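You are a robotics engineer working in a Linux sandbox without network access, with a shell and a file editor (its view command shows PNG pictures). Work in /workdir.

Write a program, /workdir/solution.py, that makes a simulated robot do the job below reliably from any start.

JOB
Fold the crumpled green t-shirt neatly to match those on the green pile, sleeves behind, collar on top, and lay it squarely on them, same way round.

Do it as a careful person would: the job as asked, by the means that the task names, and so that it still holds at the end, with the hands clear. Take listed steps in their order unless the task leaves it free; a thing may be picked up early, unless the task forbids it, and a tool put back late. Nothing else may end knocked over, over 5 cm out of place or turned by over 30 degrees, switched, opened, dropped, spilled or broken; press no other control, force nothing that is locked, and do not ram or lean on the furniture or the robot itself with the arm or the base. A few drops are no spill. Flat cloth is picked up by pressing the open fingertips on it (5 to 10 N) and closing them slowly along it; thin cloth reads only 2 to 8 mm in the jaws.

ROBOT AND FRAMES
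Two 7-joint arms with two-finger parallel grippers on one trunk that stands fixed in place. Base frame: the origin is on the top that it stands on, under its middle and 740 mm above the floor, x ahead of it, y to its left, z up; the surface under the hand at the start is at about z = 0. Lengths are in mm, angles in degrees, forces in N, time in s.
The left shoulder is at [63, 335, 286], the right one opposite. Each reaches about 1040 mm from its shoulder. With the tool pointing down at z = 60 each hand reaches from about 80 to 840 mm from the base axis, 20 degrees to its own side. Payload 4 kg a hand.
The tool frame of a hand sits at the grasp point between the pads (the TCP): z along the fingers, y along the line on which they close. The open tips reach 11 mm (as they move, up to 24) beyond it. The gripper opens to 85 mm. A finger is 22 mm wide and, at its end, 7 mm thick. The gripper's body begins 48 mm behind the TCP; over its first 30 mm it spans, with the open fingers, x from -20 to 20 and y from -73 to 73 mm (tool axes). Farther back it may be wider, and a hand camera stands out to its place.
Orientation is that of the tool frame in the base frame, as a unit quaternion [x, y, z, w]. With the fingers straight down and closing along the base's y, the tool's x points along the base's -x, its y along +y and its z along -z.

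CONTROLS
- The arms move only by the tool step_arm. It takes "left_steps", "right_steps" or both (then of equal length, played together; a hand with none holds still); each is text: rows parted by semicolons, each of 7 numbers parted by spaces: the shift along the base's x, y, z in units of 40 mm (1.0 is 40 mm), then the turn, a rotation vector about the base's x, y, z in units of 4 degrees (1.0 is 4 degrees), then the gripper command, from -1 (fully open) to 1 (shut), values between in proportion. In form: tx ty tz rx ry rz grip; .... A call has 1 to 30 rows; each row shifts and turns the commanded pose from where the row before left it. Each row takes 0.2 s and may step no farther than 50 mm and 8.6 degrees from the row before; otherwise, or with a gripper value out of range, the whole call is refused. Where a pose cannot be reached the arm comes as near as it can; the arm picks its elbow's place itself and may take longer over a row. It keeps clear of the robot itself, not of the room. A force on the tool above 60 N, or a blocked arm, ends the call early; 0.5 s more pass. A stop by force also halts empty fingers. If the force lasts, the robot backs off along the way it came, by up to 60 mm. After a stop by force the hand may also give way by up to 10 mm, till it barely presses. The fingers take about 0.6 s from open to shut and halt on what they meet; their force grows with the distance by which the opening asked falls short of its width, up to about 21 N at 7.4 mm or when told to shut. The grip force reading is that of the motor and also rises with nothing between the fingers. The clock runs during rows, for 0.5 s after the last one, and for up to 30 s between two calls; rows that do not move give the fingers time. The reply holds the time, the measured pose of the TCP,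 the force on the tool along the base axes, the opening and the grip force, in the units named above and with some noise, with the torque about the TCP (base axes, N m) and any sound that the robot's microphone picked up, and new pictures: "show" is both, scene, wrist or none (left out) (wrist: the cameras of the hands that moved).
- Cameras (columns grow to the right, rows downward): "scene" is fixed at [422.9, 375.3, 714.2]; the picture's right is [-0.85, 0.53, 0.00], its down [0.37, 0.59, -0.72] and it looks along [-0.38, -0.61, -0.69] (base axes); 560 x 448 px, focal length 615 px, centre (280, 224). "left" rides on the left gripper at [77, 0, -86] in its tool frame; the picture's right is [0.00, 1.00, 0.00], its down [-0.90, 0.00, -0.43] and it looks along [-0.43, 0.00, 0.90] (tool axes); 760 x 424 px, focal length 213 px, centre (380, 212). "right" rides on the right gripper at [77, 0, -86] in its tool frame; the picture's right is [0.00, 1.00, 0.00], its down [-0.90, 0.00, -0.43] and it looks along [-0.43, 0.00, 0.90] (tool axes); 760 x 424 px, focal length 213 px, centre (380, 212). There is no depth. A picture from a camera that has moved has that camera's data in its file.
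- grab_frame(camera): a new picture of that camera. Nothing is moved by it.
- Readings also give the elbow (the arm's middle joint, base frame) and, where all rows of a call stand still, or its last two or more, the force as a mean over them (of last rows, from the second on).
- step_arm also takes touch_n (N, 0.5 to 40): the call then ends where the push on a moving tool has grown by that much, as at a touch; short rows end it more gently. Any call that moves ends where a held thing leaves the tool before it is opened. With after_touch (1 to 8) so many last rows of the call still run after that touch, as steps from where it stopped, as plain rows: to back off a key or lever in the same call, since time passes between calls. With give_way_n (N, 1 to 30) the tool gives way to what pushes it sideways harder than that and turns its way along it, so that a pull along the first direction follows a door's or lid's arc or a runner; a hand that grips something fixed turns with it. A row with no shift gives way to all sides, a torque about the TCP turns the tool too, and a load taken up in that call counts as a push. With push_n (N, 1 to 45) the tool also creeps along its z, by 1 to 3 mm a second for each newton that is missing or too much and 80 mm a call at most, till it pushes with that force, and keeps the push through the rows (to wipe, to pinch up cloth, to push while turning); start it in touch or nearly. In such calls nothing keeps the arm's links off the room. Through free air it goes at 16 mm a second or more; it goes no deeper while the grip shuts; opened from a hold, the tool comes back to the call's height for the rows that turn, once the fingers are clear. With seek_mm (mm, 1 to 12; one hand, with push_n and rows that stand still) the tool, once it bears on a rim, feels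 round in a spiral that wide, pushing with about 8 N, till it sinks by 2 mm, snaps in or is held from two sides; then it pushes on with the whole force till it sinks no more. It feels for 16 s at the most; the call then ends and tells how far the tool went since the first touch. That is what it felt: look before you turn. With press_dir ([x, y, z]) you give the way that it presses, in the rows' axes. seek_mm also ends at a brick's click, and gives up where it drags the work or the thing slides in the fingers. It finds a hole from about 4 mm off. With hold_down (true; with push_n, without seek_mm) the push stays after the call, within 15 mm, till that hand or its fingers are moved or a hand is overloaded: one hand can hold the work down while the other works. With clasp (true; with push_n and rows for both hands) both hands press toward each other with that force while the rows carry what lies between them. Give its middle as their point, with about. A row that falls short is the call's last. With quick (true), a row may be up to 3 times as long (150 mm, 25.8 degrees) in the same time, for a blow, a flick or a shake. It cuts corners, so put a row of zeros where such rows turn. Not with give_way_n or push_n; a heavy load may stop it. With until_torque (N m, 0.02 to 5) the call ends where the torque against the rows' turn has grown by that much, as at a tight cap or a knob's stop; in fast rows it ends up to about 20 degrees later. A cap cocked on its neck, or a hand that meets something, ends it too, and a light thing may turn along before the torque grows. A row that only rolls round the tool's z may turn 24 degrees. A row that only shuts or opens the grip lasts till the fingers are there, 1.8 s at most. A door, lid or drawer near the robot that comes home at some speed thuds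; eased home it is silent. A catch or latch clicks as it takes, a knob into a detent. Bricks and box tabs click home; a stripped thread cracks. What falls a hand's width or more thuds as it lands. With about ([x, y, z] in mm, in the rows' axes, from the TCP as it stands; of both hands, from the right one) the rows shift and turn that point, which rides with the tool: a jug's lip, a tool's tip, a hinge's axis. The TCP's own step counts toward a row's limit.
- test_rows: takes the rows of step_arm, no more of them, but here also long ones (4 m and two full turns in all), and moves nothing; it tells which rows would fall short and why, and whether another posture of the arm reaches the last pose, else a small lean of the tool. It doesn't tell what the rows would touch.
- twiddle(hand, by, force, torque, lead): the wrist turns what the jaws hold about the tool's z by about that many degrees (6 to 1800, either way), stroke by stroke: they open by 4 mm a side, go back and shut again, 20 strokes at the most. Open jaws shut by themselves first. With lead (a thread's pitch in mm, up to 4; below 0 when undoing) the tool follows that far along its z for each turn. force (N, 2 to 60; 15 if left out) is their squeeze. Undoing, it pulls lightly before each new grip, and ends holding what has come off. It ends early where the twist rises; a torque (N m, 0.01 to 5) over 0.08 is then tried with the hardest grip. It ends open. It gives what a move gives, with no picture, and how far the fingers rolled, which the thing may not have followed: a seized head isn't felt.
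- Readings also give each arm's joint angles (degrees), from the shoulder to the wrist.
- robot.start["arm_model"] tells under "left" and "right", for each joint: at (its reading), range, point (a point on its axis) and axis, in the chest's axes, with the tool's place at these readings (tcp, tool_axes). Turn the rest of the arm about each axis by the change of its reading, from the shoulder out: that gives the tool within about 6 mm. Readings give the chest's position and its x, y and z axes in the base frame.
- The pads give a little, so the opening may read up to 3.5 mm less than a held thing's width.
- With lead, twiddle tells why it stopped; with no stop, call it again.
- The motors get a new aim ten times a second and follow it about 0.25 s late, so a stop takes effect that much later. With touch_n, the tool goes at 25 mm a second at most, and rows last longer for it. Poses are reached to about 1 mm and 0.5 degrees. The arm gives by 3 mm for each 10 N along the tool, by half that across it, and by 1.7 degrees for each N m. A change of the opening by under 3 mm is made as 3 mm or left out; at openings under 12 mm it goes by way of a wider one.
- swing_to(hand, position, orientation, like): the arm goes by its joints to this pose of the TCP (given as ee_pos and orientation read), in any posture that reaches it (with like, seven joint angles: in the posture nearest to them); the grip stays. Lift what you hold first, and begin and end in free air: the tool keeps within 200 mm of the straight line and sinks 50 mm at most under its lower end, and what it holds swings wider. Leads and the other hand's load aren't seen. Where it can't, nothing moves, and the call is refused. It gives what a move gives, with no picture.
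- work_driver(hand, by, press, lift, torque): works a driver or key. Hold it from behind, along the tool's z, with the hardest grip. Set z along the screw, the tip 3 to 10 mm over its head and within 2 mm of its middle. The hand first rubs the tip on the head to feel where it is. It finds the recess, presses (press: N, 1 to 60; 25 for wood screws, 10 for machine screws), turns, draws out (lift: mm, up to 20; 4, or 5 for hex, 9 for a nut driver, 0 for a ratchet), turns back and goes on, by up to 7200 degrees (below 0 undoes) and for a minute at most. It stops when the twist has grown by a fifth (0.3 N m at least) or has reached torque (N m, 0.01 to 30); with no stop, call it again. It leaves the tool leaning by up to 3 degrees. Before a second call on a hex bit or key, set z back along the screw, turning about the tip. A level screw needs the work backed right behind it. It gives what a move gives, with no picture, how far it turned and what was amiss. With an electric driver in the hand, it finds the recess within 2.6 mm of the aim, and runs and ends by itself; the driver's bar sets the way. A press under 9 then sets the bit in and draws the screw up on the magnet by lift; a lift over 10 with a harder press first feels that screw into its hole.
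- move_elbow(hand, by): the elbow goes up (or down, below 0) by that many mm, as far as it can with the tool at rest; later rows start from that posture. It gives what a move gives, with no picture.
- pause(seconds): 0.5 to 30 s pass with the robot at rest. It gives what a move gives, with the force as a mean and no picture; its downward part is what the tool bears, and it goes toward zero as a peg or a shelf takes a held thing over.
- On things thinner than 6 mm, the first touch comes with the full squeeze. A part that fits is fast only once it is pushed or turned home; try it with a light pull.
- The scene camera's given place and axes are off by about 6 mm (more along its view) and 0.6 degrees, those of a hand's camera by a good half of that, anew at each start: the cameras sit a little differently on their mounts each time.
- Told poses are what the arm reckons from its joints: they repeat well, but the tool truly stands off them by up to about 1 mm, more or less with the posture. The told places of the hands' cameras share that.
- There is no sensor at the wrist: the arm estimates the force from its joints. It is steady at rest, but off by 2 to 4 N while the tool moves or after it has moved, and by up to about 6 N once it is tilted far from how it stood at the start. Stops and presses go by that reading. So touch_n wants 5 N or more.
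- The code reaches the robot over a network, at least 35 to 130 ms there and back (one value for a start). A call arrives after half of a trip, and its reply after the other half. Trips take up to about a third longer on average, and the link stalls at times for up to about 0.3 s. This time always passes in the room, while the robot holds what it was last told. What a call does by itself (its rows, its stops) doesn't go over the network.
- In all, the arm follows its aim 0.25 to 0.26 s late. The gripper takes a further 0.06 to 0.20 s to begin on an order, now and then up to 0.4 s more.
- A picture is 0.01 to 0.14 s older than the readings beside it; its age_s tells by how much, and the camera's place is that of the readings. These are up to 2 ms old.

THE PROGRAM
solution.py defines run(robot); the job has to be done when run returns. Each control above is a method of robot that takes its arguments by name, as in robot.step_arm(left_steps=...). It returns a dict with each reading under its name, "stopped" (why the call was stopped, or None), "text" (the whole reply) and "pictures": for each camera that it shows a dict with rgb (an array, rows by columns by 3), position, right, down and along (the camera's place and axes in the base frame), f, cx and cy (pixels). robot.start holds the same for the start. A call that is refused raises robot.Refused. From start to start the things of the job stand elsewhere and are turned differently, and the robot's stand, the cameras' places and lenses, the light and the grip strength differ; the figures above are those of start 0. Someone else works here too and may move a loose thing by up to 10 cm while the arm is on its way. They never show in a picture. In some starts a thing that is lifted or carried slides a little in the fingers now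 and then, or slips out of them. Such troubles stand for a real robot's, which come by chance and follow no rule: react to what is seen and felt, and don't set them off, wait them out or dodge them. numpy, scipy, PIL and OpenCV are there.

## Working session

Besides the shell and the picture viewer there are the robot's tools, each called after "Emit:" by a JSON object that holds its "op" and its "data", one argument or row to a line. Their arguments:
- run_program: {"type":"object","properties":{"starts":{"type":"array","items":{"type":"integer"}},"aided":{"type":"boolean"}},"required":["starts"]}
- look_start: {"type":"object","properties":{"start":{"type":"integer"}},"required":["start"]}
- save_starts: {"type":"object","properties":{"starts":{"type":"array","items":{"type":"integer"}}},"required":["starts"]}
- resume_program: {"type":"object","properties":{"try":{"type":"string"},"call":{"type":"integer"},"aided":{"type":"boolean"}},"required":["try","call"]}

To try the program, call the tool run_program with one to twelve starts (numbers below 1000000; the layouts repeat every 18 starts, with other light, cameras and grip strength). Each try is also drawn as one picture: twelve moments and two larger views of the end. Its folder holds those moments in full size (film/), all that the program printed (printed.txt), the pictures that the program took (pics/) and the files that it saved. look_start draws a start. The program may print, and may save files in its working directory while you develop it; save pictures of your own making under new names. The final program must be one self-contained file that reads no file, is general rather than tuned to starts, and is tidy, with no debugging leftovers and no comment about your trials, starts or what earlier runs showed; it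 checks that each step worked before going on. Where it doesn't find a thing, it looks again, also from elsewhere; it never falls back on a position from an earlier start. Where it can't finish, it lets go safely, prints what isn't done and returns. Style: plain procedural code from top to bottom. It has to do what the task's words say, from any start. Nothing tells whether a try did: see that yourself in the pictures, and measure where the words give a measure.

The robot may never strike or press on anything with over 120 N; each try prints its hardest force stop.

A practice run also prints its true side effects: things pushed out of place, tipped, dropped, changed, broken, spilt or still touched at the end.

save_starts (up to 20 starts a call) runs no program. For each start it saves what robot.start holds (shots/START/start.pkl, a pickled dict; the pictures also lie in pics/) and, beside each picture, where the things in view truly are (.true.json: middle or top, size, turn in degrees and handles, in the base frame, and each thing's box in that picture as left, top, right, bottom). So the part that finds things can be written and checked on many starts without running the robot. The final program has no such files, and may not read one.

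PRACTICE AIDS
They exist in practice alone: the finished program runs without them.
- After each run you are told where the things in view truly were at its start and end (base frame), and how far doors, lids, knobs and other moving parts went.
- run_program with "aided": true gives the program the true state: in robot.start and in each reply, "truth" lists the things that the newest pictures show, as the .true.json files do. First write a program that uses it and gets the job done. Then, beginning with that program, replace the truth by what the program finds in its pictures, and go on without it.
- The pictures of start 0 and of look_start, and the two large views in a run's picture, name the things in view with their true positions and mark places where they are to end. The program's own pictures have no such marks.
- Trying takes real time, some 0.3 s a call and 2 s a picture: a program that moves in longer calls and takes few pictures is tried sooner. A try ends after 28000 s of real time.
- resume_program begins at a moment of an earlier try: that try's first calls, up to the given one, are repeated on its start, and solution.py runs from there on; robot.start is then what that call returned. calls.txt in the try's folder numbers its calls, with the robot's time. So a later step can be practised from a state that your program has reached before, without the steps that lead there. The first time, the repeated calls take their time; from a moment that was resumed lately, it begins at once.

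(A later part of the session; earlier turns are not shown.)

```bash
cd /workdir; cat sol/c_task.py
```

```text
# ---------------------------------------------------------------- looking

def look_with(h, xy, z):
    """The view of one hand from above a place."""
    poses = aside({h: {"tip": np.array([*xy, z]), "yaw": 180.0, "lean": np.zeros(2), "gap": 85.0}})
    travel({k: to(p["tip"][:2], p["tip"][2], p["yaw"], p["lean"], p["gap"]) for k, p in poses.items()}, show="wrist")
    return pictures([h])


def measure_pile(centre):
    """Looks at a green patch from two sides; gives the pile's place, size and height, if that is what it is."""
    h = "right" if centre[1] < 0 else "left"
    views = look_with(h, centre + (10, 45), 290)
    move({h: [to(centre + (10, -45))]}, show="wrist")
    views += pictures([h])
    top = print_height(views, centre)
    pile = pile_in(views, top - 12)
    note("pile", top, pile and (pile["pose"], pile["size"]))
    snap("pile", views, top - 12, pile and pile["mask"])
    return pile and dict(pile, top=top)


def find_pile(views):
    """Tries the green patches of these views, the squarest first."""
    green = patches(green_map(views, 45)[0], 8000)
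    for patch in sorted(green, key=lambda patch: -patch.sum() / box_of(patch)[1].prod()):
        pile = measure_pile(GRID[patch].mean(axis=0))
        if pile:
            S["pile"] = pile
            return [other for other in green if other is not patch]
    raise Trouble("the green pile was not found")


def survey():
    """Maps the table, finds the pile and picks the place where the shirt is to be spread."""
    views = pictures()
    move({h: [to(z=LOOK_HEIGHT, yaw=180, gap=85)] for h in HANDS}, show="wrist")
    S["table hue"] = {h: table_hue(picture) for h, picture in pictures()}
    views += pictures()
    map_table(views)
    heaps = find_pile(views)
    map_room(heaps[0] if heaps else S["pile"]["mask"], [S["pile"]["mask"]])
    S["spot"] = work_spot()


def work_spot():
    """The pose, collar toward the robot, in which the flat shirt has room and the hands reach what they fold."""
    needs = [(S["room"], beads(closed(OUTLINE), 30)[0], 60, 6), (GRID[..., 0], [(0, 0)], 240, 0.3)]
    for h in HANDS:
        needs.append((S["low"][h], np.array([(20, 62), (118, 217), (360, 147), (LENGTH, 62)]) * (1, SIDE[h]), 5, 2))
    return min((best_spot(angle, needs) for angle in (0, -4, 4, -8, 8)), key=lambda spot: spot[0] + abs(spot[1][2]))[1]


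def look():
    """Looks down on the work place with both hands; gives the views and the shirt's patch."""
    centre = placed(S["spot"], (195, 0))
    for shift in ((0, 0), (-90, 0), (90, 0), (0, -200), (0, 200)):
        travel({h: to(centre + shift + (0, 150 * SIDE[h]), LOOK_HEIGHT, 180, (0, 0), 85) for h in HANDS}, show="wrist")
        views = pictures()
        green, seen = green_map(views, 4)
        S["things"] = np.where(seen, bare_and_taken(views)[1], S["things"])
        found = patches(green, 6000)
        apart = [patch for patch in found if (patch & S["pile"]["mask"]).sum() < 0.2 * S["pile"]["mask"].sum()]
        apart = apart or patches(green & (depth_in(S["pile"]["mask"]) < -30), 6000)
        if apart and seen[ndi.binary_dilation(apart[0], iterations=3)].mean() > 0.99:
            map_room(apart[0], [S["pile"]["mask"]] + [patch for patch in found if not (patch & apart[0]).any()])
            truth()
            return views, apart[0]
    raise Trouble("the shirt was not found")


# ---------------------------------------------------------------- taking hold and letting go

def holds(h, tip, bite, lean=(0, 0), tilt=2.5):
    """The poses in which a hand can hold the cloth so far in from a tip, its outer finger the lower one."""
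    edge, inward = tip[:2]
    xy = edge + (bite - 2) * heading(inward)
    poses = []
    for yaw in inward + 90 + 180 * np.arange(-3, 5):
        level = level_lean(h, xy, yaw, lean @ heading(yaw)) if abs(yaw - azimuth(h, xy) - 180) < 165 else None
        if level is not None and lookup(S["room"], xy - 13 * heading(inward)) > 22:
            poses.append({"tip": np.array([*xy, 0.0]), "yaw": yaw, "lean": level + tilt * heading(inward), "gap": 0.0,
                          "inward": inward, "bite": bite})
    return poses


def choose(options, route):
    """Of the holds open to each hand, those with which the route leaves most leeway: (leeway, poses, stations)."""
    plans = [(-1000.0, None, None)]
    for chosen in itertools.product(*options.values()):
        stations = route(dict(zip(options, chosen)))
        poses = aside(dict(zip(options, chosen)), stations)
        plans.append((min(leeway_along(poses, stations), 50) - 0.1 * sum(np.linalg.norm(p["lean"]) for p in chosen) / len(chosen), poses, stations))
    return max(plans, key=lambda plan: plan[0])


def touch_height(pose, width):
    """The height of a pose at which the lower of the open fingers meets the table."""
    x, y, z = attitude(pose["yaw"], pose["lean"]).as_matrix()[2]
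    drawn_back = 57 * (0.9956 - math.sqrt(1 - (width / 114 - 0.094) ** 2))
    return z * drawn_back + 11 * abs(x) + (width / 2 + 5) * abs(y)


def nip(poses, width=30.0):
    """Takes hold of the cloth's edge: the inner finger stays on the cloth while the outer one sweeps the table."""
    hands = [h for h in HANDS if "inward" in poses[h]]
    inward = {h: heading(poses[h]["inward"]) for h in hands}
    points = {h: to(p["tip"][:2], p["tip"][2], p["yaw"], p["lean"], p["gap"]) for h, p in poses.items()}
    points.update({h: to(poses[h]["tip"][:2] - (width / 2 - 2) * inward[h], 110, poses[h]["yaw"], poses[h]["lean"], width) for h in hands})
    travel(points)
    for more in (0, 4, 8):
        ends = {h: poses[h]["tip"][:2] + more * inward[h] for h in hands}
        move({h: [to(ends[h] - (width / 2 - 2) * inward[h], 30, gap=width)] for h in hands})
        pressing = hands
        while pressing and not play({h: [to(z=touch_height(poses[h], width) - 1 - more / 4, speed=6)] for h in pressing}, touch_n=14):
            pressing = [h for h in pressing if f"({h} hand)" not in (S["reply"]["stopped"] or f"({h} hand)")]
        rise = {h: touch_height(poses[h], 4) - touch_height(poses[h], width) + 0.8 for h in hands}
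        play({h: [to(ends[h], S["pose"][h]["tip"][2] + rise[h], poses[h]["yaw"] + 2, gap=0, rows=5), to(yaw=poses[h]["yaw"], rows=3),
                  to(z=S["pose"][h]["tip"][2] + 16, rows=2)] for h in hands})
        hands = [h for h in hands if gap(h) < HOLDING or S["pose"][h]["gap"] > 0]
        if not hands:
            return
        note("MISSED NIP", hands)
    raise Trouble("the fingers did not catch the cloth")


def carry(stations):
    """Moves the hands that hold the cloth, and checks that they still do."""
    move(together(stations))
    if any(gap(h) < HOLDING for h in stations[0]):
        raise Trouble("the cloth slipped out of the fingers")


def let_go(ways, brush=28):
    """Opens the fingers a little, strokes the held edge down with them and lifts them off."""
    S["let go"] = [(S["pose"][h]["tip"][:2], gap(h)) for h in ways]
    move({h: [to(S["pose"][h]["tip"][:2] + 3 * way, gap=14, rows=3), to(S["pose"][h]["tip"][:2] + brush * way, S["pose"][h]["tip"][2] + 2, speed=12),
              to(z=S["pose"][h]["tip"][2] + 40, gap=30), to(z=160, lean=(0, 0))] for h, way in ways.items()})


# ---------------------------------------------------------------- spreading the shirt

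def drag_route(h):
    """Stations that let the shirt hang from one hand and then draw it out along a free lane."""
    lane = [(u, v) for u in range(-250, 251, 50) for v in (-70, 70)]
    needs = [(S["room"], lane, 60, 1), (S["high"][h], [(-300 * SIDE[h], 0)], -30, 1), (GRID[..., 0], lane, 300, 0.02)]
    needs += [(S["low"][k], [(250 * SIDE[k], 0)], 40, 2) for k in HANDS]
    spot = min((best_spot(angle, needs) for angle in (90, 80, 100, 70, 110)), key=lambda spot: spot[0])[1]
    way = [(0, 540), (-300, 540), (-295, 465), (-170, 395), (30, 210), (235, 25), (260, 12)]
    points = [(placed(spot, (u * SIDE[h], 0)), z) for u, z in way]
    return [{h: to(z=220)}] + [{h: to(xy, z, azimuth(h, xy) + 180, (0, 0))} for xy, z in points]


def drag_out(tips, origin):
    """Hangs the shirt from a sharp tip far from a point, and draws it out on the table."""
    for tip in sorted(tips, key=lambda tip: 250 * tip[2] - np.linalg.norm(tip[0] - origin)):
        for h in sorted(HANDS, key=lambda h: np.linalg.norm(tip[0] - SHOULDER[h][:2] - (200, 0))):
            stations = drag_route(h)
            room, poses, _ = choose({h: holds(h, tip, 22)}, lambda chosen: stations)
            note("drag_out", h, tip, room)
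            if room > 10:
                nip(poses, 32)
                carry(stations)
                let_go({h: heading(90 * SIDE[h])}, 15)
                return
    raise Trouble("no tip of the shirt is within reach")


def lay_run(shape):
    """How far the hands go as they lay down cloth of this shape."""
    return min(shape[:, 0].max() + 25 + shape[:, 0].min() / 4, 400)


def lay_spots(first, span, shape, wanted):
    """Where the shirt could be laid from two hands, best first: (cost, pose, the hands' places in that frame).

    The shape is that of the cloth as it will lie, trailing along the pose's axis; the first hand is on its left.
    """
    ends = {first: np.array([0, span / 2]), OTHER[first]: np.array([0, -span / 2])}
    run = lay_run(shape)
    needs = [(S["room"], beads(closed(shape), 40)[0], 30, 1), (S["room"], [(0, span / 2 + 10), (0, -span / 2 - 10)], 50, 4)]
    needs += [(S["low"][h], [ends[h]], 20, 2) for h in HANDS] + [(S["high"][h], [ends[h] + (run, 0)], 15, 2) for h in HANDS]
    spots = []
    for turn in range(-105, 106, 15):
        angle = S["spot"][2] + turn + (0 if first == "left" else 180)
        cost, spot = best_spot(angle, needs)
        if cost < 80:
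            spots.append((cost + 0.3 * abs(wrap(angle - wanted)), spot, ends))
    return sorted(spots, key=lambda spot: spot[0])


def lay_route(poses, spot, ends, shape):
    """Stations that lift the shirt, carry it round and lay it out; what stands out ahead of the hands is set straight down."""
    hang, ahead, run = shape[:, 0].max(), -shape[:, 0].min(), lay_run(shape)
    pair = [poses["left"]["tip"][:2] - poses["right"]["tip"][:2], placed(spot, ends["left"]) - placed(spot, ends["right"])]
    turn = wrap(bearing(pair[1]) - 90) - wrap(bearing(pair[0]) - 90)
    lifted = {h: dict(p, tip=np.array([*p["tip"][:2], hang + 115]), lean=np.zeros(2)) for h, p in poses.items()}
    way = [(run, hang + 115), (run, hang + 35), (run / 2, (hang + ahead) / 2 + 12), (20, ahead + 22), (0, ahead / 2 + 14), (0, 10)]
    stations = []
    for u, z in way:
        stations.append({})
        for h, p in poses.items():
            xy = placed(spot, ends[h] + (u, 0))
            yaw = np.clip(p["yaw"] + turn, azimuth(h, xy) + 45, azimuth(h, xy) + 315)
            stations[-1][h] = to(xy, z, yaw, (0, 0), speed=35, rows=2)
    start = {h: arrived(lifted[h], stations[0][h]) for h in HANDS}
    return [{h: to(z=hang + 115, lean=(0, 0)) for h in HANDS}] + swing(lifted, start) + stations


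def draw_taut():
    """Lifts the shirt and moves the hands apart till it pulls; gives their distance with the cloth just taut."""
    carry([{h: to(z=330, lean=(0, 0)) for h in HANDS}])
    left, right = (S["pose"][h]["tip"][:2] for h in HANDS)
    span = np.linalg.norm(left - right)

    def apart(width, speed):
        return [{h: to((left + right) / 2 + SIDE[h] * width / 2 * unit(left - right), speed=speed) for h in HANDS}]

    widths = [w for w in range(500, int(span), -20) if leeway_along(S["pose"], apart(w, 5)) > 10]
    if widths:
        play(together(apart(widths[0], 5)), touch_n=5)
        span = max(span, 0.88 * np.linalg.norm(S["pose"]["left"]["tip"] - S["pose"]["right"]["tip"]))
        carry(apart(span, 30))
    return span


def hanging_shape(span):
    """Roughly how the shirt will lie when two unknown points that far apart are held."""
    hang, half = (290, 130) if span > 350 else (390, 190)
    return np.array([(0, span / 2 + 20), (hang, half), (hang, -half), (0, -span / 2 - 20)])


def lay_out(tips, wanted, span=None, shape=None):
    """Lifts the shirt by two tips and lays it down, trailing at the wanted angle if it can; tells whether it did.

    The first tip ends on the left of the trailing cloth. Without a span, the hands feel for it.
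    """
    guess = span or np.linalg.norm(tips[0][0] - tips[1][0]) - 35
    plans = []
    for first in HANDS:
        taken = {first: tips[0], OTHER[first]: tips[1]}
        options = {h: holds(h, taken[h], 22) for h in HANDS}
        if abs(wrap(bearing(taken["left"][0] - taken["right"][0]) - 90)) < 120 and choose(options, lambda chosen: [])[0] > 10:
            form = hanging_shape(guess) if shape is None else shape
            for cost, spot, ends in lay_spots(first, guess, form, wanted):
                room, poses, _ = choose(options, lambda chosen: lay_route(chosen, spot, ends, form))
                note("   lay_out", first, spot, round(cost), round(room))
                if room > 10:
                    plans.append((cost, first, poses))
                    break
    if not plans:
        return False
    _, first, poses = min(plans, key=lambda plan: plan[0])
    nip(poses, 32)
    span = span or draw_taut()
    form = hanging_shape(span) if shape is None else shape
    for cost, spot, ends in lay_spots(first, span, form, wanted):
        stations = lay_route(S["pose"], spot, ends, form)
        if leeway_along(S["pose"], stations) > 5 and passable(stations):
            note("lay_out", first, spot, round(cost), "span", round(guess), round(span), [gap(h) for h in HANDS])
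            carry(stations)
            let_go({h: unit(S["pose"][h]["tip"] - S["pose"][OTHER[h]]["tip"])[:2] for h in HANDS}, 18)
            return True
    raise Trouble("there is no way to lay the shirt down")


def open_up(tips):
    """Lays the shirt out by two sharp tips far apart, avoiding what was just held: a thick wad, or the same two."""
    def worth(pair):
        held = [[thick for at, thick in S["let go"] if np.linalg.norm(tip[0] - at) < 60] for tip in pair]
        again = len(S["let go"]) == 2 and all(held)
        wads = sum(thick > 3.05 for found in held for thick in found) * (len(S["let go"]) == 2)
        return np.linalg.norm(pair[0][0] - pair[1][0]) - 400 * (pair[0][2] + pair[1][2]) - 170 * wads - 250 * again

    pairs = [pair for pair in itertools.combinations(tips, 2) if np.linalg.norm(pair[0][0] - pair[1][0]) > 230]
    for pair in sorted(pairs, key=worth, reverse=True)[:3]:
        pair = sorted(pair, key=lambda tip: tip[0][1])
        if any(lay_out(order, S["spot"][2] + 180) for order in (pair, pair[::-1])):
            return True
    return False


def sleeve_ends(shirt, pose):
    return [corner(shirt, pose, SLEEVE_END * (1, side), (-0.15, side)) for side in (1, -1)]


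def lay_by_sleeves(shirt, pose, wanted):
    tips = sleeve_ends(shirt, pose)
    span = min(np.linalg.norm(tips[0][0] - tips[1][0]) - 10, 2 * SLEEVE_END[1] - 35)
    return lay_out(tips, wanted, span, OUTLINE - (SLEEVE_END[0], 0))


def turn_over(shirt, pose, tips):
    """Takes a sleeve and the far corner of the hem, and lays the shirt down on the side that was up."""
    options = []
    for side, sleeve in zip((1, -1), sleeve_ends(shirt, pose)):
        for tip in tips:
            if np.linalg.norm(local(pose, tip[0]) - (LENGTH, -side * HALF_WIDTH)) < 90:
                options.append((np.linalg.norm(tip[0] - sleeve[0]), [sleeve, tip][::side], side))
    return any(lay_out(pair, S["spot"][2] + 180 - 38 * side, min(length - 20, 435))
               for length, pair, side in sorted(options, key=lambda option: -option[0]))


def hem_corners(shirt, pose):
    """The corners of the hem, if they lie as they should; else None."""
    points = GRID[shirt]
    flat = local(pose, points)
    body_only = flat[:, 0] > 230
    if body_only.sum() < 1000:
        return None
    corners = {h: tip_toward(points[body_only], flat[body_only] @ unit((1, SIDE[h])))[0] for h in HANDS}
    (u1, v1), (u2, v2) = local(pose, list(corners.values()))
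    return corners if 250 < v1 - v2 < 320 and abs(v1 + v2) < 90 and abs(u1 - u2) < 70 and min(u1, u2) > 280 else None


def pull_hem(shirt, pose, corners):
    """Draws the shirt smooth and onto the work place by its hem."""
    across = unit(corners["left"] - corners["right"])
    outward = bearing(across) - 90
    edges = {h: edge_along(shirt, corners[h] - 24 * SIDE[h] * across - 40 * heading(outward), heading(outward)) for h in HANDS}
    turn = wrap(S["spot"][2] - outward)
    half = min(np.linalg.norm(edges["left"] - edges["right"]) / 2 + 4, HALF_WIDTH - 20)

    def route(poses):
        ends = {h: placed(S["spot"], (LENGTH - 14, half * SIDE[h])) for h in HANDS}
        return [{h: to(p["tip"][:2] + (ends[h] - p["tip"][:2]) * t, z, p["yaw"] + turn * t, speed=22) for h, p in poses.items()}
                for t, z in ((0.15, 50), (0.75, 45), (1, 8))]

    room, poses, stations = choose({h: holds(h, (edges[h], outward + 180), 19) for h in HANDS}, route)
    note("pull_hem", edges, room)
    if room > 0:
        nip(poses, 28)
        carry(stations)
        let_go({h: heading(S["spot"][2]) for h in HANDS}, 18)
    return room > 0


def lies_flat(shirt, pose):
    """Whether the whole outline of the shirt shows, its sleeves out."""
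    cuffs = [local(pose, edge_along(shirt, placed(pose, (118, 0)), side * heading(pose[2] + 90)))[1] * side for side in (1, -1)]
    share = overlap(shirt, placed(pose, OUTLINE))
    note("flat?", np.round(cuffs), round(share, 3), pose, S["spot"])
    return share > 0.9 and min(cuffs) > 195


def spread():
    """Works on the shirt till it lies flat and face down on the work place; gives its pose."""
    done, S["let go"] = [], []
    while len(done) < 14:
        views, shirt = look()
        pose, tips = find_shirt(shirt), tips_of(shirt)
        face_up = len(print_on(views, shirt, 4)) > 25
        note("SPREAD", done[-1:], pose, "up", face_up, "area", shirt.sum() * 4, [g for _, g in S["let go"]])
        snap(f"{done[-1:]} up {face_up:d} A {shirt.sum() * .004:.0f}", views, 4, None, [] if pose is None else [placed(pose, closed(OUTLINE))], [e[0] for e in tips])
        if pose is not None and done[-4:].count("sleeves") < 3:
            whole = settle(shirt, closed(OUTLINE), pose)[0]
            off = local(S["spot"], placed(whole, (LENGTH, 0))) - (LENGTH, 0)
            square = not face_up and abs(wrap(pose[2] - S["spot"][2])) < 20
            corners = hem_corners(shirt, pose)
            if square and np.linalg.norm(off) < 25 and lies_flat(shirt, whole):
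                return whole
            if square and corners and done[-1:] == ["sleeves"] and pull_hem(shirt, pose, corners):
                done.append("hem")
                continue
            if face_up and turn_over(shirt, pose, tips):
                done.append("turn")
                continue
            if lay_by_sleeves(shirt, pose, S["spot"][2] + 180 * face_up):
                done.append("sleeves")
                continue
        wide = shirt.sum() * CELL ** 2 > 52000 and done[-3:] != ["open"] * 3 and done[-1:] != ["drag"]
        if (wide or done[-2:] == ["drag"] * 2) and open_up(tips):
            done.append("open")
            continue
        drag_out(tips, S["let go"][0][0] if done[-1:] == ["drag"] else GRID[shirt].mean(axis=0))
        done.append("drag")
    raise Trouble("the shirt could not be spread")


# ---------------------------------------------------------------- folding

def fold_route(poses, line, land, lean):
    """Stations that carry the held edge over a fold line, given as a pose whose axis points to that edge."""
    out = heading(line[2])
    stations = []
    for t in np.arange(1, 7) / 6:
        stations.append({})
        for h, p in poses.items():
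            radius = local(line, p["tip"][:2])[0]
            xy = p["tip"][:2] - out * radius * (1 - math.cos(math.pi * t))
            z = 6 + (land - 6) * t + (3 + 0.8 * radius) * math.sin(math.pi * t)
            stations[-1][h] = to(xy, z, lean=p["lean"] * (1 - t) + out * lean * t, speed=25)
    return stations


def fold_over(tips, line, bite, land):
    """Folds the cloth over a line by these tips; tells whether the hands could reach them."""
    room, poses, stations = choose({h: holds(h, tip, bite) for h, tip in tips.items()}, lambda chosen: fold_route(chosen, line, land, 32))
    note("fold_over", tips, room)
    if room > 0:
        nip(poses, bite + 8)
        carry(stations)
        let_go({h: -heading(line[2]) for h in tips})
    return room > 0


def outline_with(folded, half):
    """The shirt's outline with these sides folded in."""
    return np.c_[OUTLINE[:, 0], OUTLINE[:, 1].clip(-half if -1 in folded else -999, half if 1 in folded else 999)]


def check(pose, outline, what, least=0.88):
    """Looks whether the shirt has this outline; gives its patch and its pose."""
    views, shirt = look()
    pose, fit = settle(shirt, closed(outline), pose)
    share = overlap(shirt, placed(pose, outline))
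    note("CHECK", what, pose, round(fit, 2), round(share, 3))
    snap(f"{what} {fit:.2f} {share:.3f}", views, 4, None, [placed(pose, closed(outline))])
    if share < least:
        raise Trouble(what + " did not come out right")
    return shirt, pose


def fold_side(shirt, pose, side, folded, half, both=True):
    """Folds a side in with its sleeve: with both hands if they reach, else the sleeve first and then the hem."""
    out = pose[2] + 90 * side
    near = "left" if side > 0 else "right"
    cuff, hem = ((edge_along(shirt, placed(pose, (u, 0)), heading(out)), out + 180) for u in (118, LENGTH - 27))
    line = np.array([*placed(pose, (0, side * (half + 2))), out])
    if both and fold_over({near: cuff, OTHER[near]: hem}, line, 19, 14):
        return
    if not fold_over({near: cuff}, line, 19, 14):
        raise Trouble("a sleeve is out of reach")
    shirt, _ = check(pose, outline_with(folded, half), "the sleeve", 0)
    hem = edge_along(shirt, placed(pose, (LENGTH - 27, 0)), heading(out)), out + 180
    if not fold_over({near: hem}, line, 19, 14):
        raise Trouble("the hem is out of reach")


def fold(pose):
    half = S["pile"]["size"][1] / 2
    shirt, pose = check(pose, OUTLINE, "spreading")
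    folded = []
    for side in (-1, 1):
        fold_side(shirt, pose, side, folded, half, both=False)
        folded.append(side)
        shirt, pose = check(pose, outline_with(folded, half), "a side fold")
    return shirt, pose


def begin(robot):
    S.update(robot=robot, reply=robot.start)
    S["pose"] = {h: dict(measured(h), gap=gap(h)) for h in HANDS}
```

```bash
cd /workdir; cat sol/z_debug.py; for f in dev/mk.sh dev/f1.py dev/f2.py dev/snaps.py dev/last.py dev/raw.py; do echo "--- $f"; cat $f; done; ls dev
```

```text
import time
T0 = time.time()
LOG = []
def note(*a):
    if not LOG: LOG.append(open("log.txt", "w"))
    np.set_printoptions(precision=1, suppress=True, linewidth=200)
    print(*a, file=LOG[0], flush=True)
def extra():
    return [l for l in S["reply"]["text"].split("\n") if not l.startswith(("t:", "left_", "right_", "chest", "pictures", "left joints allow", "right joints allow", "truth"))]
def log(tag):
    r = S["reply"]
    S["calls"] = S.get("calls", 0) + 1
    note(f"   #{S['calls']} [{time.time()-T0:.0f}s t={r['t']:.1f}]", *[f"{h[0]} {np.round(measured(h)['tip'])} y{measured(h)['yaw']:.0f} l{np.round(measured(h)['lean'])} g{gap(h)} F{np.round(r[h+'_wrist_force'])} j3 {r[h+'_joint angles'][2]:.0f} j7 {r[h+'_joint angles'][6]:.0f} |" for h in HANDS])
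def truth():
    for o in S["reply"].get("truth") or []:
        if o["name"] == "green t-shirt": note("   truth", np.array(o["own_corners"]).astype(int).tolist(), "neck", o["neck"], "open", o["lies_open"], "top", o["top_z"])
def snap(text, views, z, mask=None, lines=(), dots=()):
    tot = np.zeros(GRID.shape[:2] + (3,)); w = np.zeros(GRID.shape[:2])
    for h, p in views:
        c, ok = sample(p, GRID, z, .3)
        k = ok / np.linalg.norm(np.dstack([GRID, np.zeros(w.shape)]) - p["position"], axis=2) ** 12
        tot += (np.exp(c) - 4) * k[..., None]; w += k
    im = (tot / np.maximum(w, 1e-60)[..., None]).clip(0, 255).astype(np.uint8)[:, :, ::-1].copy()
    px = lambda P: np.rint((np.asarray(P) - GRID[0, 0])[..., ::-1] / CELL).astype(np.int32)
    if mask is not None: im[mask & ~ndi.binary_erosion(mask)] = (0, 200, 0)
    for l in lines: cv2.polylines(im, [px(l)], False, (0, 0, 255))
    for d in dots: cv2.circle(im, tuple(int(v) for v in px(d)), 3, (0, 255, 255), -1)
    j = int((S["spot"][1] - YS[0]) / CELL) if "spot" in S else 0
    im = im[10:370, max(0, j - 290):j + 210][::-1, ::-1].copy() if "spot" in S else im[::-1, ::-1].copy()
    S["snaps"] = S.get("snaps", 0) + 1
    cv2.putText(im, f"{S['snaps']} #{S.get('calls', 0)} {text}", (4, 16), 0, .55, (255, 255, 0), 2)
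    cv2.imwrite(f"snap{S['snaps']:02d}.png", im)
--- dev/mk.sh
#!/bin/bash
# usage: mk.sh driver
cd /workdir; cat sol/a_motion.py sol/b_vision.py sol/c_task.py sol/z_debug.py $1 > solution.py; python3 -c "import solution" && echo built
--- dev/f1.py
def run(robot):
    begin(robot)
    S["walls"] = np.minimum(730 - GRID[..., 0], GRID[..., 1] + 585)
    travel({"left": to((459, 26), 340, 180, (0, 0), 85), "right": to((438, -425), 280, 180, (0, 0), 85)}, show="wrist")
    survey()
    note("spot", S["spot"])
    views, shirt = look()
    pose, fit = find_yoke(shirt)
    note(pose, fit)
    lies_flat(shirt, settle(shirt, closed(OUTLINE), pose)[0])
    fold(pose)
--- dev/f2.py
def run(robot):
    begin(robot)
    survey()
    note("spot", S["spot"])
    try:
        pose = spread()
        note("FLAT", pose)
    except Trouble as e:
        note("TROUBLE", e)
--- dev/snaps.py
import sys; sys.path.insert(0,'/workdir/dev')
from viz import *
import argparse
ap=argparse.ArgumentParser(); ap.add_argument('runs',nargs='*'); ap.add_argument('-c',type=int,default=4); ap.add_argument('-s',default=':'); ap.add_argument('-w',type=int,default=1600); ap.add_argument('-l',type=int,default=0);ap.add_argument('-g',default=None)
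a=ap.parse_args()
allr=sorted(glob.glob('runs/*')); last=allr[-1].split('_')[0]
runs=[r for x in a.runs for r in glob.glob(f'runs/{x}*' if '_' not in x else f'runs/{x}')] or [r for r in allr if r.startswith(last)]
ims=[]
for r in runs:
    if a.l:
        print('==',r)
        for l in open(r+'/log.txt'):
            if a.l>1 or not l.startswith('   '): print(l.rstrip()[:260])
    fs=eval('sorted(glob.glob(r+"/snap*.png"))['+a.s+']')
    for f in fs:
        im=cv2.imread(f)
        if im.shape[1]>500: im=cv2.resize(im,None,fx=500/im.shape[1],fy=500/im.shape[1],interpolation=cv2.INTER_AREA)
        cv2.putText(im,r.split('start')[1],(4,im.shape[0]-8),0,.7,(0,255,255),2); ims.append(im)
if ims: sheet(ims,a.c,'v/a.png',a.w)
--- dev/last.py
import sys; sys.path.insert(0,'/workdir/dev')
from viz import *
import argparse
ap=argparse.ArgumentParser(); ap.add_argument('run',nargs='?'); ap.add_argument('-n',type=int,default=2); ap.add_argument('-c',type=int,default=2)
ap.add_argument('-b',default='100,700,-330,420'); ap.add_argument('-r',type=float,default=1.0); ap.add_argument('-q',action='store_true'); ap.add_argument('-i',default=None);ap.add_argument('-z',type=float,default=3)
a=ap.parse_args()
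run=a.run or sorted(glob.glob('runs/*'))[-1]
if not a.q and os.path.exists(run+'/log.txt'): print(open(run+'/log.txt').read())
fs=[f for f in sorted(glob.glob(run+'/pics/*.png')) if 'scene' not in f]
print(run,[os.path.basename(f)[:5] for f in fs])
fs=[fs[int(i)] for i in a.i.split(',')] if a.i else fs[-a.n:]
b=[float(v) for v in a.b.split(',')]; ims=[]
for f in fs:
    im=ortho(load(f),a.z,*b,res=a.r); cv2.putText(im,os.path.basename(f),(40,30),0,.6,(0,0,255),2); ims.append(im)
sheet(ims,a.c,'v/a.png',1600)
--- dev/raw.py
import sys; sys.path.insert(0,'/workdir/dev')
from viz import *
run=sorted(glob.glob('runs/*'))[-1]
if os.path.isdir(sys.argv[1]): run=sys.argv.pop(1)
fs=sorted(glob.glob(run+'/pics/*.png'))
print([os.path.basename(f)[:5] for f in fs])
ims=[]
for a in sys.argv[2:]:
    cam,i=a[0],int(a[1:])
    f=[f for f in fs if os.path.basename(f).split('_')[1][0]==cam][i]
    im=cv2.imread(f)
    im=im[:330,160:600] if cam!='s' else cv2.resize(im,(412,330))
    cv2.putText(im,os.path.basename(f),(10,20),0,.5,(0,0,255),1); ims.append(im)
sheet(ims,int(sys.argv[1]),'v/b.png',1760)
base.py
e1.py
e10.py
e11.py
e12.py
e13.py
e14.py
e15.py
e16.py
e2.py
e3.py
e4.py
e5.py
e6.py
e7.py
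e8.py
e9.py
f1.py
f2.py
f3.py
f4.py
last.py
mk.sh
raw.py
show.py
snaps.py
t1.py
t2.py
t3.py
t4.py
viz.py
```

```bash
cd /workdir; cat dev/base.py; echo ------; cat dev/e10.py; echo ------; cat dev/e13.py; echo -----; cat dev/e15.py; echo; cat dev/f3.py dev/f4.py; cat dev/viz.py
```

```text
import math, time, json, pickle
import numpy as np
import cv2
from scipy import ndimage as ndi
from scipy.spatial.transform import Rotation as Rot

HANDS = ("left", "right")
SIDE = {"left": 1, "right": -1}
OTHER = {"left": "right", "right": "left"}
DOWN = Rot.from_quat([0, 1, 0, 0])
S = {}

def unit(v):
    v = np.asarray(v, float)
    return v / max(np.linalg.norm(v), 1e-9)

def heading(a): return np.array([math.cos(math.radians(a)), math.sin(math.radians(a))])
def bearing(v): return math.degrees(math.atan2(v[1], v[0]))
def wrap(a): return (a + 180) % 360 - 180

def shoulder(h): return np.array([61.0, 333.0 * SIDE[h], 286.0])

def attitude(yaw, lean=(0, 0)):
    """Fingers down, turned by yaw; lean (degrees, a level vector) swings the fingertips that way."""
    return Rot.from_rotvec(np.radians([lean[1], -lean[0], 0])) * Rot.from_euler("z", yaw, degrees=True) * DOWN

def pointing(lean):
    a = math.radians(math.hypot(*lean))
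    return np.array([*(unit(lean) * math.sin(a)), -math.cos(a)])

def arm_points(h, p, lean):
    wrist = np.asarray(p, float) - 309.5 * pointing(lean)
    w = wrist - shoulder(h)
    d = np.linalg.norm(w)
    e = math.asin(w[2] / d) - math.acos(np.clip((d * d + 314 ** 2 - 421 ** 2) / (2 * d * 314), -1, 1))
    fore = np.array([*(unit(w[:2]) * math.cos(e)), math.sin(e)])
    return wrist, wrist - 314 * fore, d, math.degrees(math.acos(fore @ pointing(lean)))

def reach_lean(h, p, lean):
    out = unit((np.asarray(p, float) - shoulder(h))[:2])
    for a in sorted(range(-50, 91), key=abs):
        _, _, d, bend = arm_points(h, p, lean + a * out)
        if 258 < d < 705 and bend < 105: return lean + a * out
    return lean

def in_reach(h, p, lean):
    _, _, d, bend = arm_points(h, p, lean)
    return 262 < d < 700 and bend < 104

def level_lean(h, xy, z, yaw, lean=0.0):
    """The lean about the closing line (it keeps both fingertips level), nearest the wanted one, with which the arm reaches."""
    for a in sorted(range(-58, 59), key=lambda a: abs(a - lean)):
        v = a * heading(yaw)
        if all(in_reach(h, np.array([*xy, z + up]) - 22 * pointing(v), v) for up in (0, 25)): return v

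def azimuth(h, p): return bearing(np.asarray(p[:2], float) - shoulder(h)[:2])

def yaw_for(h, p, a, camera=None, period=180):
    """The yaw, equal to a up to the period, that the wrist can take at p, with the camera toward the given side."""
    az = azimuth(h, p)
    opts = [y for y in a + period * np.arange(-4, 5) if 30 <= y - az <= 330] or [az + (a - az) % 360]
    if camera is None: return min(opts, key=lambda y: abs(y - az - 180))
    return min(opts, key=lambda y: heading(y) @ unit(camera))

def measured(h):
    R = ori(h); z = R.apply([0, 0, 1.0])
    lean = unit(z[:2]) * math.degrees(math.acos(np.clip(-z[2], -1, 1)))
    yaw = bearing((attitude(0, lean).inv() * R).apply([1.0, 0, 0]) * [1, -1, 1])
    guess = azimuth(h, pos(h)) + 180 - SIDE[h] * S["r"][h + "_joint angles"][6]
    return {"p": pos(h), "yaw": guess + wrap(yaw - guess), "lean": lean}

def init(robot):
    S["robot"] = robot
    S["r"] = robot.start
    S["t0"] = time.time()
    S["log"] = open("log.txt", "w")
    S["cmd"] = {h: dict(measured(h), gap=gap(h) if gap(h) > 15 else 0.0, want=np.zeros(2)) for h in HANDS}

def pos(h): return np.array(S["r"][h + "_ee_pos"], float)
def ori(h): return Rot.from_quat(S["r"][h + "_orientation"])
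def gap(h): return S["r"][h + "_finger_gap"]
def force(h): return np.array(S["r"][h + "_wrist_force"], float)
def opening(mm): return float(np.clip(1 - mm / 42.5, -1, 1))

def note(*a): print(*a, file=S["log"], flush=True)

def log(tag):
    r = S["r"]
    note(f"[{time.time()-S['t0']:.0f}s t={r['t']:.1f}] {tag}:", *[f"{h[0]} {np.round(pos(h))} gap {gap(h)} F {force(h)} j3 {r[h+'_joint angles'][2]:.0f} j7 {r[h+'_joint angles'][6]:.0f}" for h in HANDS], (r["stopped"] or "")[:70])

def extra():
    return [l for l in S["r"]["text"].split("\n") if not l.startswith(("t:", "left_", "right_", "chest", "pictures", "left joints allow", "right joints allow"))]

def at(xy=None, z=None, yaw=None, gap=None, lean=None, speed=None, rows=1):
    return {"xy": xy, "z": z, "yaw": yaw, "gap": gap, "want": lean, "speed": speed, "rows": rows}

def plan(paths, speed):
    cur = {h: dict(S["cmd"][h]) for h in paths}
    rows = {h: [] for h in paths}
    for k in range(max(len(p) for p in paths.values())):
        nxt, n = {}, 1
        for h, path in paths.items():
            w = path[k] if k < len(path) else at()
            c = cur[h]
            e = {key: c[key] if w[key] is None else w[key] for key in ("yaw", "gap", "want")}
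            e["want"] = np.array(e["want"], float)
            e["p"] = np.array([*(c["p"][:2] if w["xy"] is None else w["xy"][:2]), c["p"][2] if w["z"] is None else w["z"]], float)
            e["off"] = c["lean"] - reach_lean(h, c["p"], c["want"])
            nxt[h] = e
            n = max(n, w["rows"], math.ceil(np.linalg.norm(e["p"] - c["p"]) / (w["speed"] or speed) - 1e-6))
        while True:
            part, end = {}, {}
            for h, e in nxt.items():
                c = last = cur[h]
                part[h] = []
                for t in np.arange(1, n + 1) / n:
                    q = {key: c[key] + (e[key] - c[key]) * t for key in ("p", "yaw", "gap", "want")}
                    q["lean"] = reach_lean(h, q["p"], q["want"]) + e["off"] * (1 - t)
                    turn = np.degrees((attitude(q["yaw"], q["lean"]) * attitude(last["yaw"], last["lean"]).inv()).as_rotvec())
                    part[h].append([*((q["p"] - last["p"]) / 40), *(turn / 4), opening(q["gap"])])
                    last = q
                end[h] = last
            worst = max(np.linalg.norm(r[3:6]) * 4 / 8.4 for v in part.values() for r in v)
            if worst <= 1 or n > 90: break
            n = max(n + 1, math.ceil(n * min(worst, 3)))
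        for h in paths: rows[h] += part[h]
        cur = end
    return rows, cur

def move(paths, speed=48.0, show=None, **kw):
    paths = {h: p if isinstance(p, list) else [p] for h, p in paths.items()}
    rows, end = plan(paths, speed)
    n = len(next(iter(rows.values())))
    good = True
    for i in range(0, n, 30):
        args = {h + "_steps": "; ".join(" ".join(f"{x:.5f}" for x in row) for row in v[i:i + 30]) for h, v in rows.items()}
        if show and i + 30 >= n: args["show"] = show
        S["r"] = S["robot"].step_arm(**args, **kw)
        if S["r"]["stopped"] or "out of reach" in S["r"]["text"]:
            good = False
            break
    for h in paths:
        S["cmd"][h] = end[h]
        if not good: S["cmd"][h].update(measured(h))
    if (not good and "touch_n" not in kw) or (good and max(np.linalg.norm(end[h]["p"] - pos(h)) for h in paths) > 10):
        note("MISSED", {h: (np.round(end[h]["p"]), np.round(pos(h)), S["r"][h + "_joint angles"]) for h in paths}, extra())
        print("MISSED at", S["r"]["t"])
    return good

def shirt_truth(r=None):
    t = (r or S["r"]).get("truth")
    for o in t or []:
        if o["name"] == "green t-shirt": return o

def tr():
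    t = shirt_truth()
    if t: note("   truth", t["own_corners"], "neck", t["neck"], "open", t["lies_open"], "top", t["top_z"])

def ray_hit(p, u, v, z=0.0):
    d = np.asarray(p["along"]) + np.asarray(p["right"]) * (u - p["cx"]) / p["f"] + np.asarray(p["down"]) * (v - p["cy"]) / p["f"]
    o = np.asarray(p["position"])
    return o + d * (z - o[2]) / d[2]

def project(p, P):
    d = np.asarray(P, float) - np.asarray(p["position"])
    w = np.maximum(d @ np.asarray(p["along"]), 1e-3)
    return p["cx"] + p["f"] * (d @ np.asarray(p["right"])) / w, p["cy"] + p["f"] * (d @ np.asarray(p["down"])) / w

RES = 2.0
XS, YS = np.arange(40, 760, RES), np.arange(-800, 640, RES)
GX, GY = np.meshgrid(XS, YS, indexing="ij")
FINGERS = [np.array([(0, 424), (60, 424), (160, 300), (230, 285), (282, 238), (314, 238), (314, 345), (446, 345), (446, 238), (478, 238), (530, 285), (600, 300), (700, 424)])]

def top_view(p, z=3.0):
    u, v = project(p, np.dstack([GX, GY, np.full_like(GX, z)]))
    u, v = (u - .5).astype(np.float32), (v - .5).astype(np.float32)
    ok = np.full(p["rgb"].shape[:2], 1, np.uint8)
    cv2.fillPoly(ok, FINGERS, 0)
    return cv2.remap(p["rgb"], u, v, cv2.INTER_LINEAR), cv2.remap(ok, u, v, cv2.INTER_NEAREST) > 0

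def is_green(rgb):
    f = cv2.GaussianBlur(rgb.astype(np.float32), (0, 0), .7) + 3
    return f[..., 1] > 1.13 * np.maximum(f[..., 0], f[..., 2])

def shirt_mask(pics, ymin):
    votes = np.ones(GX.shape, bool); seen = np.zeros(GX.shape, bool)
    for p in pics:
        rgb, ok = top_view(p)
        votes &= is_green(rgb) | ~ok
        seen |= ok
    m = ndi.binary_opening(votes & seen & (GY > ymin), iterations=1)
    lab, n = ndi.label(m)
    k = 1 + np.argmax(ndi.sum(m, lab, range(1, n + 1)))
    return ndi.binary_fill_holes(lab == k)

def tip_reach(width):
    return 24.5 - 57 * (0.9956 - math.sqrt(1 - (width / 114 - 0.094) ** 2))

def touch_height(h, width):
    """Height of the TCP at which the lower fingertip meets the table, in the hand's present attitude."""
    c = S["cmd"][h]
    x, y, z = attitude(c["yaw"], c["lean"]).as_matrix()[2]
    return -z * tip_reach(width) + 11 * abs(x) + (width / 2 + 5) * abs(y)

def pinch(targets, width=40, press=12, sink=0.0, floor=0.0):
    """targets: hand -> (xy, yaw[, shift while shutting[, lean]])"""
    aim, shift, want = {}, {}, {}
    for h, t in targets.items():
        shift[h] = np.array(t[2], float) if len(t) > 2 else np.zeros(2)
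        lean = want[h] = level_lean(h, t[0], floor, t[1], np.dot(t[3], heading(t[1])) if len(t) > 3 else 0)
        aim[h] = np.asarray(t[0]) - 20 * pointing(lean)[:2]
    move({h: [at(aim[h], floor + 130, t[1], width, want[h]), at(z=floor + 45)] for h, t in targets.items()})
    left = list(targets)
    while left:
        if move({h: at(z=floor + touch_height(h, width) - sink) for h in left}, speed=5, touch_n=press): break
        left = [h for h in left if f"({h} hand)" not in (S["r"]["stopped"] or f"({h} hand)")]
    log("pressed")
    rise = {h: touch_height(h, 4) - touch_height(h, width) for h in targets}
    move({h: [at(aim[h] + shift[h], S["cmd"][h]["p"][2] + rise[h], yaw=S["cmd"][h]["yaw"] + 2, gap=0, rows=4), at(yaw=S["cmd"][h]["yaw"], rows=3)] for h in targets})
    log("shut")
    return all(gap(h) > 1.2 for h in targets)

def tip_at(xy, z, lean=(0, 0), **k):
    """A waypoint that puts the shut fingertips at this place."""
    d = 22 * pointing(lean)
    return at(np.asarray(xy) - d[:2], z - d[2], lean=lean, **k)

def let_go(hands, width=30, z=130):
    move({h: [at(gap=width), at(z=max(z, S["cmd"][h]["p"][2] + 60), speed=30)] for h in hands})

def overhead(X, Y, z=400):
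    move({"left": at((X + 90, Y + 150), z, yaw_for("left", (X, Y + 150), 180, period=360), 85, (0, 0)),
          "right": at((X + 90, Y - 150), z, yaw_for("right", (X, Y - 150), 180, period=360), 85, (0, 0))}, show="wrist")
    tr()
    return [S["r"]["pictures"][h] for h in HANDS]

def pair(c, a, w):
    """a: bearing from the right hand to the left"""
    return {h: np.array(c, float) + SIDE[h] * w / 2 * heading(a) for h in HANDS}

def seq(*ws): return {h: [w[h] for w in ws] for h in ws[0]}

def edge_along(m, p, d, far=120):
    """How far from p along d the mask ends."""
    t = np.arange(0, far, 0.5)
    q = np.asarray(p) + t[:, None] * np.asarray(d)
    val = ndi.map_coordinates(ndi.gaussian_filter(m.astype(float), .7), [(q[:, 0] - XS[0]) / RES, (q[:, 1] - YS[0]) / RES], order=1)
    return t[np.argmax(val < .5)]

def nip(targets, width=30, tilt=3.0, rows=5, sink=0.0, show=None):
    """targets: hand -> (edge point, inward bearing, bite, yaw, lean about the closing line)"""
    aim, end, want = {}, {}, {}
    for h, (e, a, bite, yaw, lean) in targets.items():
        want[h] = level_lean(h, e, 0, yaw, np.dot(lean, heading(yaw))) + tilt * heading(a)
        end[h] = np.asarray(e) + (bite - 2) * heading(a) - 22 * pointing(want[h])[:2]
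        aim[h] = end[h] - (width / 2 - 2) * heading(a)
    move({h: [at(aim[h], max(90, min(130, S["cmd"][h]["p"][2])), t[3], width, want[h]), at(z=45)] for h, t in targets.items()}, show=show)
    left = list(targets)
    while left:
        if move({h: at(z=touch_height(h, width) - 1.0 - sink) for h in left}, speed=5, touch_n=14): break
        left = [h for h in left if f"({h} hand)" not in (S["r"]["stopped"] or f"({h} hand)")]
    log("pressed")
    rise = {h: touch_height(h, 4) - touch_height(h, width) for h in targets}
    move({h: [at(end[h], S["cmd"][h]["p"][2] + rise[h] + .8, yaw=S["cmd"][h]["yaw"] + 2, gap=0, rows=rows), at(yaw=S["cmd"][h]["yaw"], rows=3)] for h in targets})
    log("shut")
    return all(gap(h) > 1.2 for h in targets)
------
def run(robot):
    init(robot)
    X, Y = 354, 38
    o, a = np.array([257., 26.]), 3.5
    U, V = heading(a), heading(a + 90)
    P = lambda u, v: o + U * u + V * v
    F = 199 + 10
    u0 = 388 - 16
    g = {h: SIDE[h] * 64 for h in HANDS}
    yaw = {h: yaw_for(h, P(u0, g[h]), a + 90, camera=V * SIDE[h]) for h in g}
    note(yaw)
    pinch({h: (P(u0, g[h]), yaw[h], -U * 18, -V * SIDE[h] * 10) for h in g}, width=40)
    ws = []
    r = u0 - 20 - F
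    for t in (20, 40, 65, 90, 115, 140, 160, 180):
        ws.append({h: tip_at(P(F + r * math.cos(math.radians(t)), g[h] + SIDE[h] * 2), 3 + 22 * t / 180 + (0.8 * r) * math.sin(math.radians(t)), -V * SIDE[h] * 10 + U * 35 * t / 180) for h in g})
    move(seq(*ws), speed=30, show="wrist"); log("over"); tr()
    move({h: [at(gap=30), at(S["cmd"][h]["p"][:2] - U * 25, S["cmd"][h]["p"][2] + 20, speed=12), at(z=160, lean=(0, 0))] for h in HANDS})
    move({"left": at((420, 300), 300, 180, 85, (0, 0)), "right": at((400, 30), 230, 180, 85, (0, 0))}, show="both"); tr()
    log("end")
------
def run(robot):
    init(robot)
    sp, a = np.array([459., 36.]), 5.0
    U, V = heading(a), heading(a + 90)
    g = {"left": 66, "right": -62}
    lean = {"left": -V * 45, "right": V * 5}
    yaw = {h: a + 90 for h in HANDS}
    move({"right": at((450, -80), 200, 90, 52, (0, 0))})
    if not pinch({h: (sp - U * 6 + V * g[h], yaw[h], -U * 24, lean[h]) for h in HANDS}, width=52, sink=0.5): return
    def both(c, z, b, **k):
        R = Rot.from_euler("z", b - a, degrees=True).as_matrix()[:2, :2]
        return {h: tip_at(c + R @ V * (g[h] + 2 * SIDE[h]), z, R @ lean[h], yaw=b + 90, **k) for h in HANDS}
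    p0 = sp - U * 30
    G = np.array([334., -382.])
    move(seq(both(p0 - U * 15, 60, a), both(p0 - U * 70, 150, a), both(p0 - U * 130, 215, a), both(p0 - U * 130, 270, a, rows=3)), speed=25, show="both"); log("up"); tr()
    c = G + (100, 0)
    move(seq(both(c, 270, 0), both(c, 270, 0, rows=3)), speed=30, show="both"); log("over"); tr()
    r = 168
    ws = [both(c + (-5, 0), 61 + r, 0)] + [both(c - (r * math.sin(math.radians(t)), 0), 78 + (r - 22) * math.cos(math.radians(t)), 0) for t in (20, 40, 55, 70, 82, 89.9)]
    move(seq(*ws), speed=20, show="both"); log("down"); tr()
    move({h: [at(gap=36, rows=3), at(S["cmd"][h]["p"][:2] + (-20, 15 * SIDE[h]), S["cmd"][h]["p"][2] + 30, speed=12), at(z=220)] for h in HANDS})
    move({"right": at((390, -382), 230, 180, 85, (0, 0)), "left": at((330, -170), 110, 90, 85, (0, -55))}, show="both"); tr()
    log("end")
-----
def run(robot):
    init(robot)
    X, Y = 354, 38
    o, a = np.array([259., 25.]), 3.3
    U, V = heading(a), heading(a + 90)
    P = lambda u, v: o + U * u + V * v
    F2 = 2 * 86 + 9
    for s, far, near in ((-1, "left", "right"), (1, "right", "left")):
        m = shirt_mask(overhead(X + 20, Y, 330), -250)
        us = {far: 358, near: 118}
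        e = {h: 100 + edge_along(m, P(us[h], s * 100), s * V, 160) for h in HANDS}
        note(e)
        cam = {far: -U, near: U}
        yaw = {h: yaw_for(h, P(us[h], s * e[h]), a, camera=cam[h]) for h in HANDS}
        if not nip({h: (P(us[h], s * e[h]), a - s * 90, 19, yaw[h], (0, 0)) for h in HANDS}, width=26, tilt=2): return
        l0 = {h: S["cmd"][h]["want"] for h in HANDS}
        L = {far: 35, near: 30}
        full = {far: 147, near: 217}
        D = 22 if s < 0 else 8
        o = o + s * V * D
        ws = [{h: tip_at(P(us[h], s * (full[h] - 17)), 12, l0[h], speed=12) for h in HANDS}]
        for t in (30, 60, 90, 120, 150, 180):
            w = {}
            for h in HANDS:
                r = full[h] - 17 - F2 / 2
                lean = l0[h] * (1 - t / 180) + V * s * L[h] * t / 180
                w[h] = tip_at(P(us[h], s * (F2 / 2 + r * math.cos(math.radians(t)))), 6 + 8 * t / 180 + (3 + 0.8 * r) * math.sin(math.radians(t)), lean)
            ws.append(w)
        move(seq(*ws), speed=25, show="wrist"); log("over")
        move({h: [at(gap=14, rows=3), at(S["cmd"][h]["p"][:2] - V * s * 30, S["cmd"][h]["p"][2] + 2, speed=12), at(z=140, lean=(0, 0))] for h in HANDS})
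    overhead(X + 20, Y, 330)
    log("end")

def show(tag):
    r=S["reply"]
    note(tag, r["t"], *[(r[h+"_ee_pos"], r[h+"_elbow"], r[h+"_joint angles"], np.round(wrist_and_elbow(h, measured(h)["tip"], measured(h)["lean"])[1])) for h in ("right",)], extra())
def run(robot):
    begin(robot)
    show("start")
    move({"right": [to(z=400, yaw=180)]}); show("up")
    S["reply"] = robot.move_elbow(hand="right", by=200); show("elbow up")
    for xy, z in (((376, -120), 400), ((330, -229), 300), ((330, -300), 300), ((400, 0), 400), ((400, 150), 400), ((400, 0), 400), ((400, -300), 400)):
        move({"right": [to(xy, z)]}); show("moved")
    S["reply"] = robot.move_elbow(hand="right", by=200); show("elbow up")
    S["reply"] = robot.move_elbow(hand="right", by=200); show("elbow up")
    note(robot.start["arm_model"]["right"])
def run(robot):
    begin(robot)
    S["walls"] = np.minimum(730 - GRID[..., 0], GRID[..., 1] + 585)
    travel({"left": to((459, 26), 340, 180, (0, 0), 85), "right": to((438, -425), 280, 180, (0, 0), 85)}, show="wrist")
    survey()
    views, shirt = look()
    pose, fit = find_yoke(shirt)
    tips = sleeve_ends(shirt, pose)
    room, poses, _ = choose({h: holds(h, t, 24) for h, t in zip(HANDS, tips)}, lambda c: [])
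    nip(poses, 34)
    def both(w, z, x=400, **k): return {h: [to((x, 30 + SIDE[h] * w / 2), z, **k)] for h in HANDS}
    move(both(340, 390))
    r = robot.test_rows(left_steps="0 0 0 0 0 0 1; 0 -12 0 0 0 0 1", right_steps="0 0 0 0 0 0 1; 0 0 0 0 0 0 1"); note(r)
    r = robot.test_rows(left_steps="0 0 0 0 0 0 1; 0 -1 0 0 0 0 1", right_steps="0 0 0 0 0 0 1; 0 0 0 0 0 0 1"); note(r)
    for w in range(370, 461, 10):
        move(both(w, 390), show="scene" if w in (370, 400, 420) else None)
        note(w, S["reply"]["left_wrist_force"], S["reply"]["right_wrist_force"])
        if abs(S["reply"]["left_wrist_force"][1]) > 14: break
    for t in (5, 7):
        move(both(340, 390))
        play(both(470, 390, speed=5), touch_n=t)
        note(t, S["pose"]["left"]["tip"] - S["pose"]["right"]["tip"], S["reply"]["left_wrist_force"], S["reply"]["right_wrist_force"])
    move(both(400, 390, 130))
    move(both(400, 310, 135))
    move(both(400, 10, 440))
    let_go({h: heading(90 * SIDE[h]) for h in HANDS}, 0)
    views, shirt = look()
    snap("flip", views, 4, shirt)
import sys, json, glob, os, pickle, numpy as np, cv2
def load(png):
    p=json.load(open(png[:-4]+'.json')) if os.path.exists(png[:-4]+'.json') else json.load(open(os.path.dirname(png)+'/000_scene.json'))
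    p={k:(np.array(v) if isinstance(v,list) else v) for k,v in p.items()}
    p['rgb']=cv2.imread(png)[:,:,::-1].copy(); return p
def ortho(p,z=0,x0=-20,x1=760,y0=-750,y1=650,res=1.0):
    X,Y=np.meshgrid(np.arange(x1,x0,-res),np.arange(y1,y0,-res),indexing='ij')
    d=np.dstack([X,Y,np.full_like(X,z)])-p['position']
    w=d@p['along']; w=np.where(w>1,w,1e-3)
    u=p['cx']+p['f']*(d@p['right'])/w; v=p['cy']+p['f']*(d@p['down'])/w
    im=cv2.remap(p['rgb'],u.astype(np.float32)-.5,v.astype(np.float32)-.5,cv2.INTER_CUBIC)
    im=im[:,:,::-1].copy()
    for x in range(int(np.ceil(x0/100))*100,int(x1),100):
        r=int((x1-x)/res); cv2.putText(im,str(x),(0,r),0,.4,(0,255,255))
        for y in range(int(np.ceil(y0/100))*100,int(y1),100):
            c=int((y1-y)/res); cv2.drawMarker(im,(c,r),(0,255,255),cv2.MARKER_CROSS,5)
    for y in range(int(np.ceil(y0/100))*100,int(y1),100):
        cv2.putText(im,str(y),(int((y1-y)/res),12),0,.4,(0,255,255))
    return im
def sheet(ims,cols,out,w=None):
    H=max(i.shape[0] for i in ims);W=max(i.shape[1] for i in ims)
    ims=[cv2.copyMakeBorder(i,0,H-i.shape[0],0,W-i.shape[1],0) for i in ims]
    while len(ims)%cols: ims.append(np.zeros_like(ims[0]))
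    M=np.vstack([np.hstack(ims[i:i+cols]) for i in range(0,len(ims),cols)])
    if w and M.shape[1]>w: M=cv2.resize(M,None,fx=w/M.shape[1],fy=w/M.shape[1],interpolation=cv2.INTER_AREA)
    cv2.imwrite(out,M)
if __name__=='__main__':
    run=sys.argv[1]; cols=int(sys.argv[2]); ims=[]
    for a in sys.argv[3:]:
        o=a.startswith('o')
        for f in sorted(glob.glob(f'{run}/pics/{a[1:] if o else a}.png')):
            im=ortho(load(f),x0=40,x1=720,y0=-520,y1=380,res=1.25) if o else cv2.imread(f)
            cv2.putText(im,os.path.basename(f),(40,30),0,.6,(0,0,255),2); ims.append(im)
    sheet(ims,cols,'v/a.png',1600)
```

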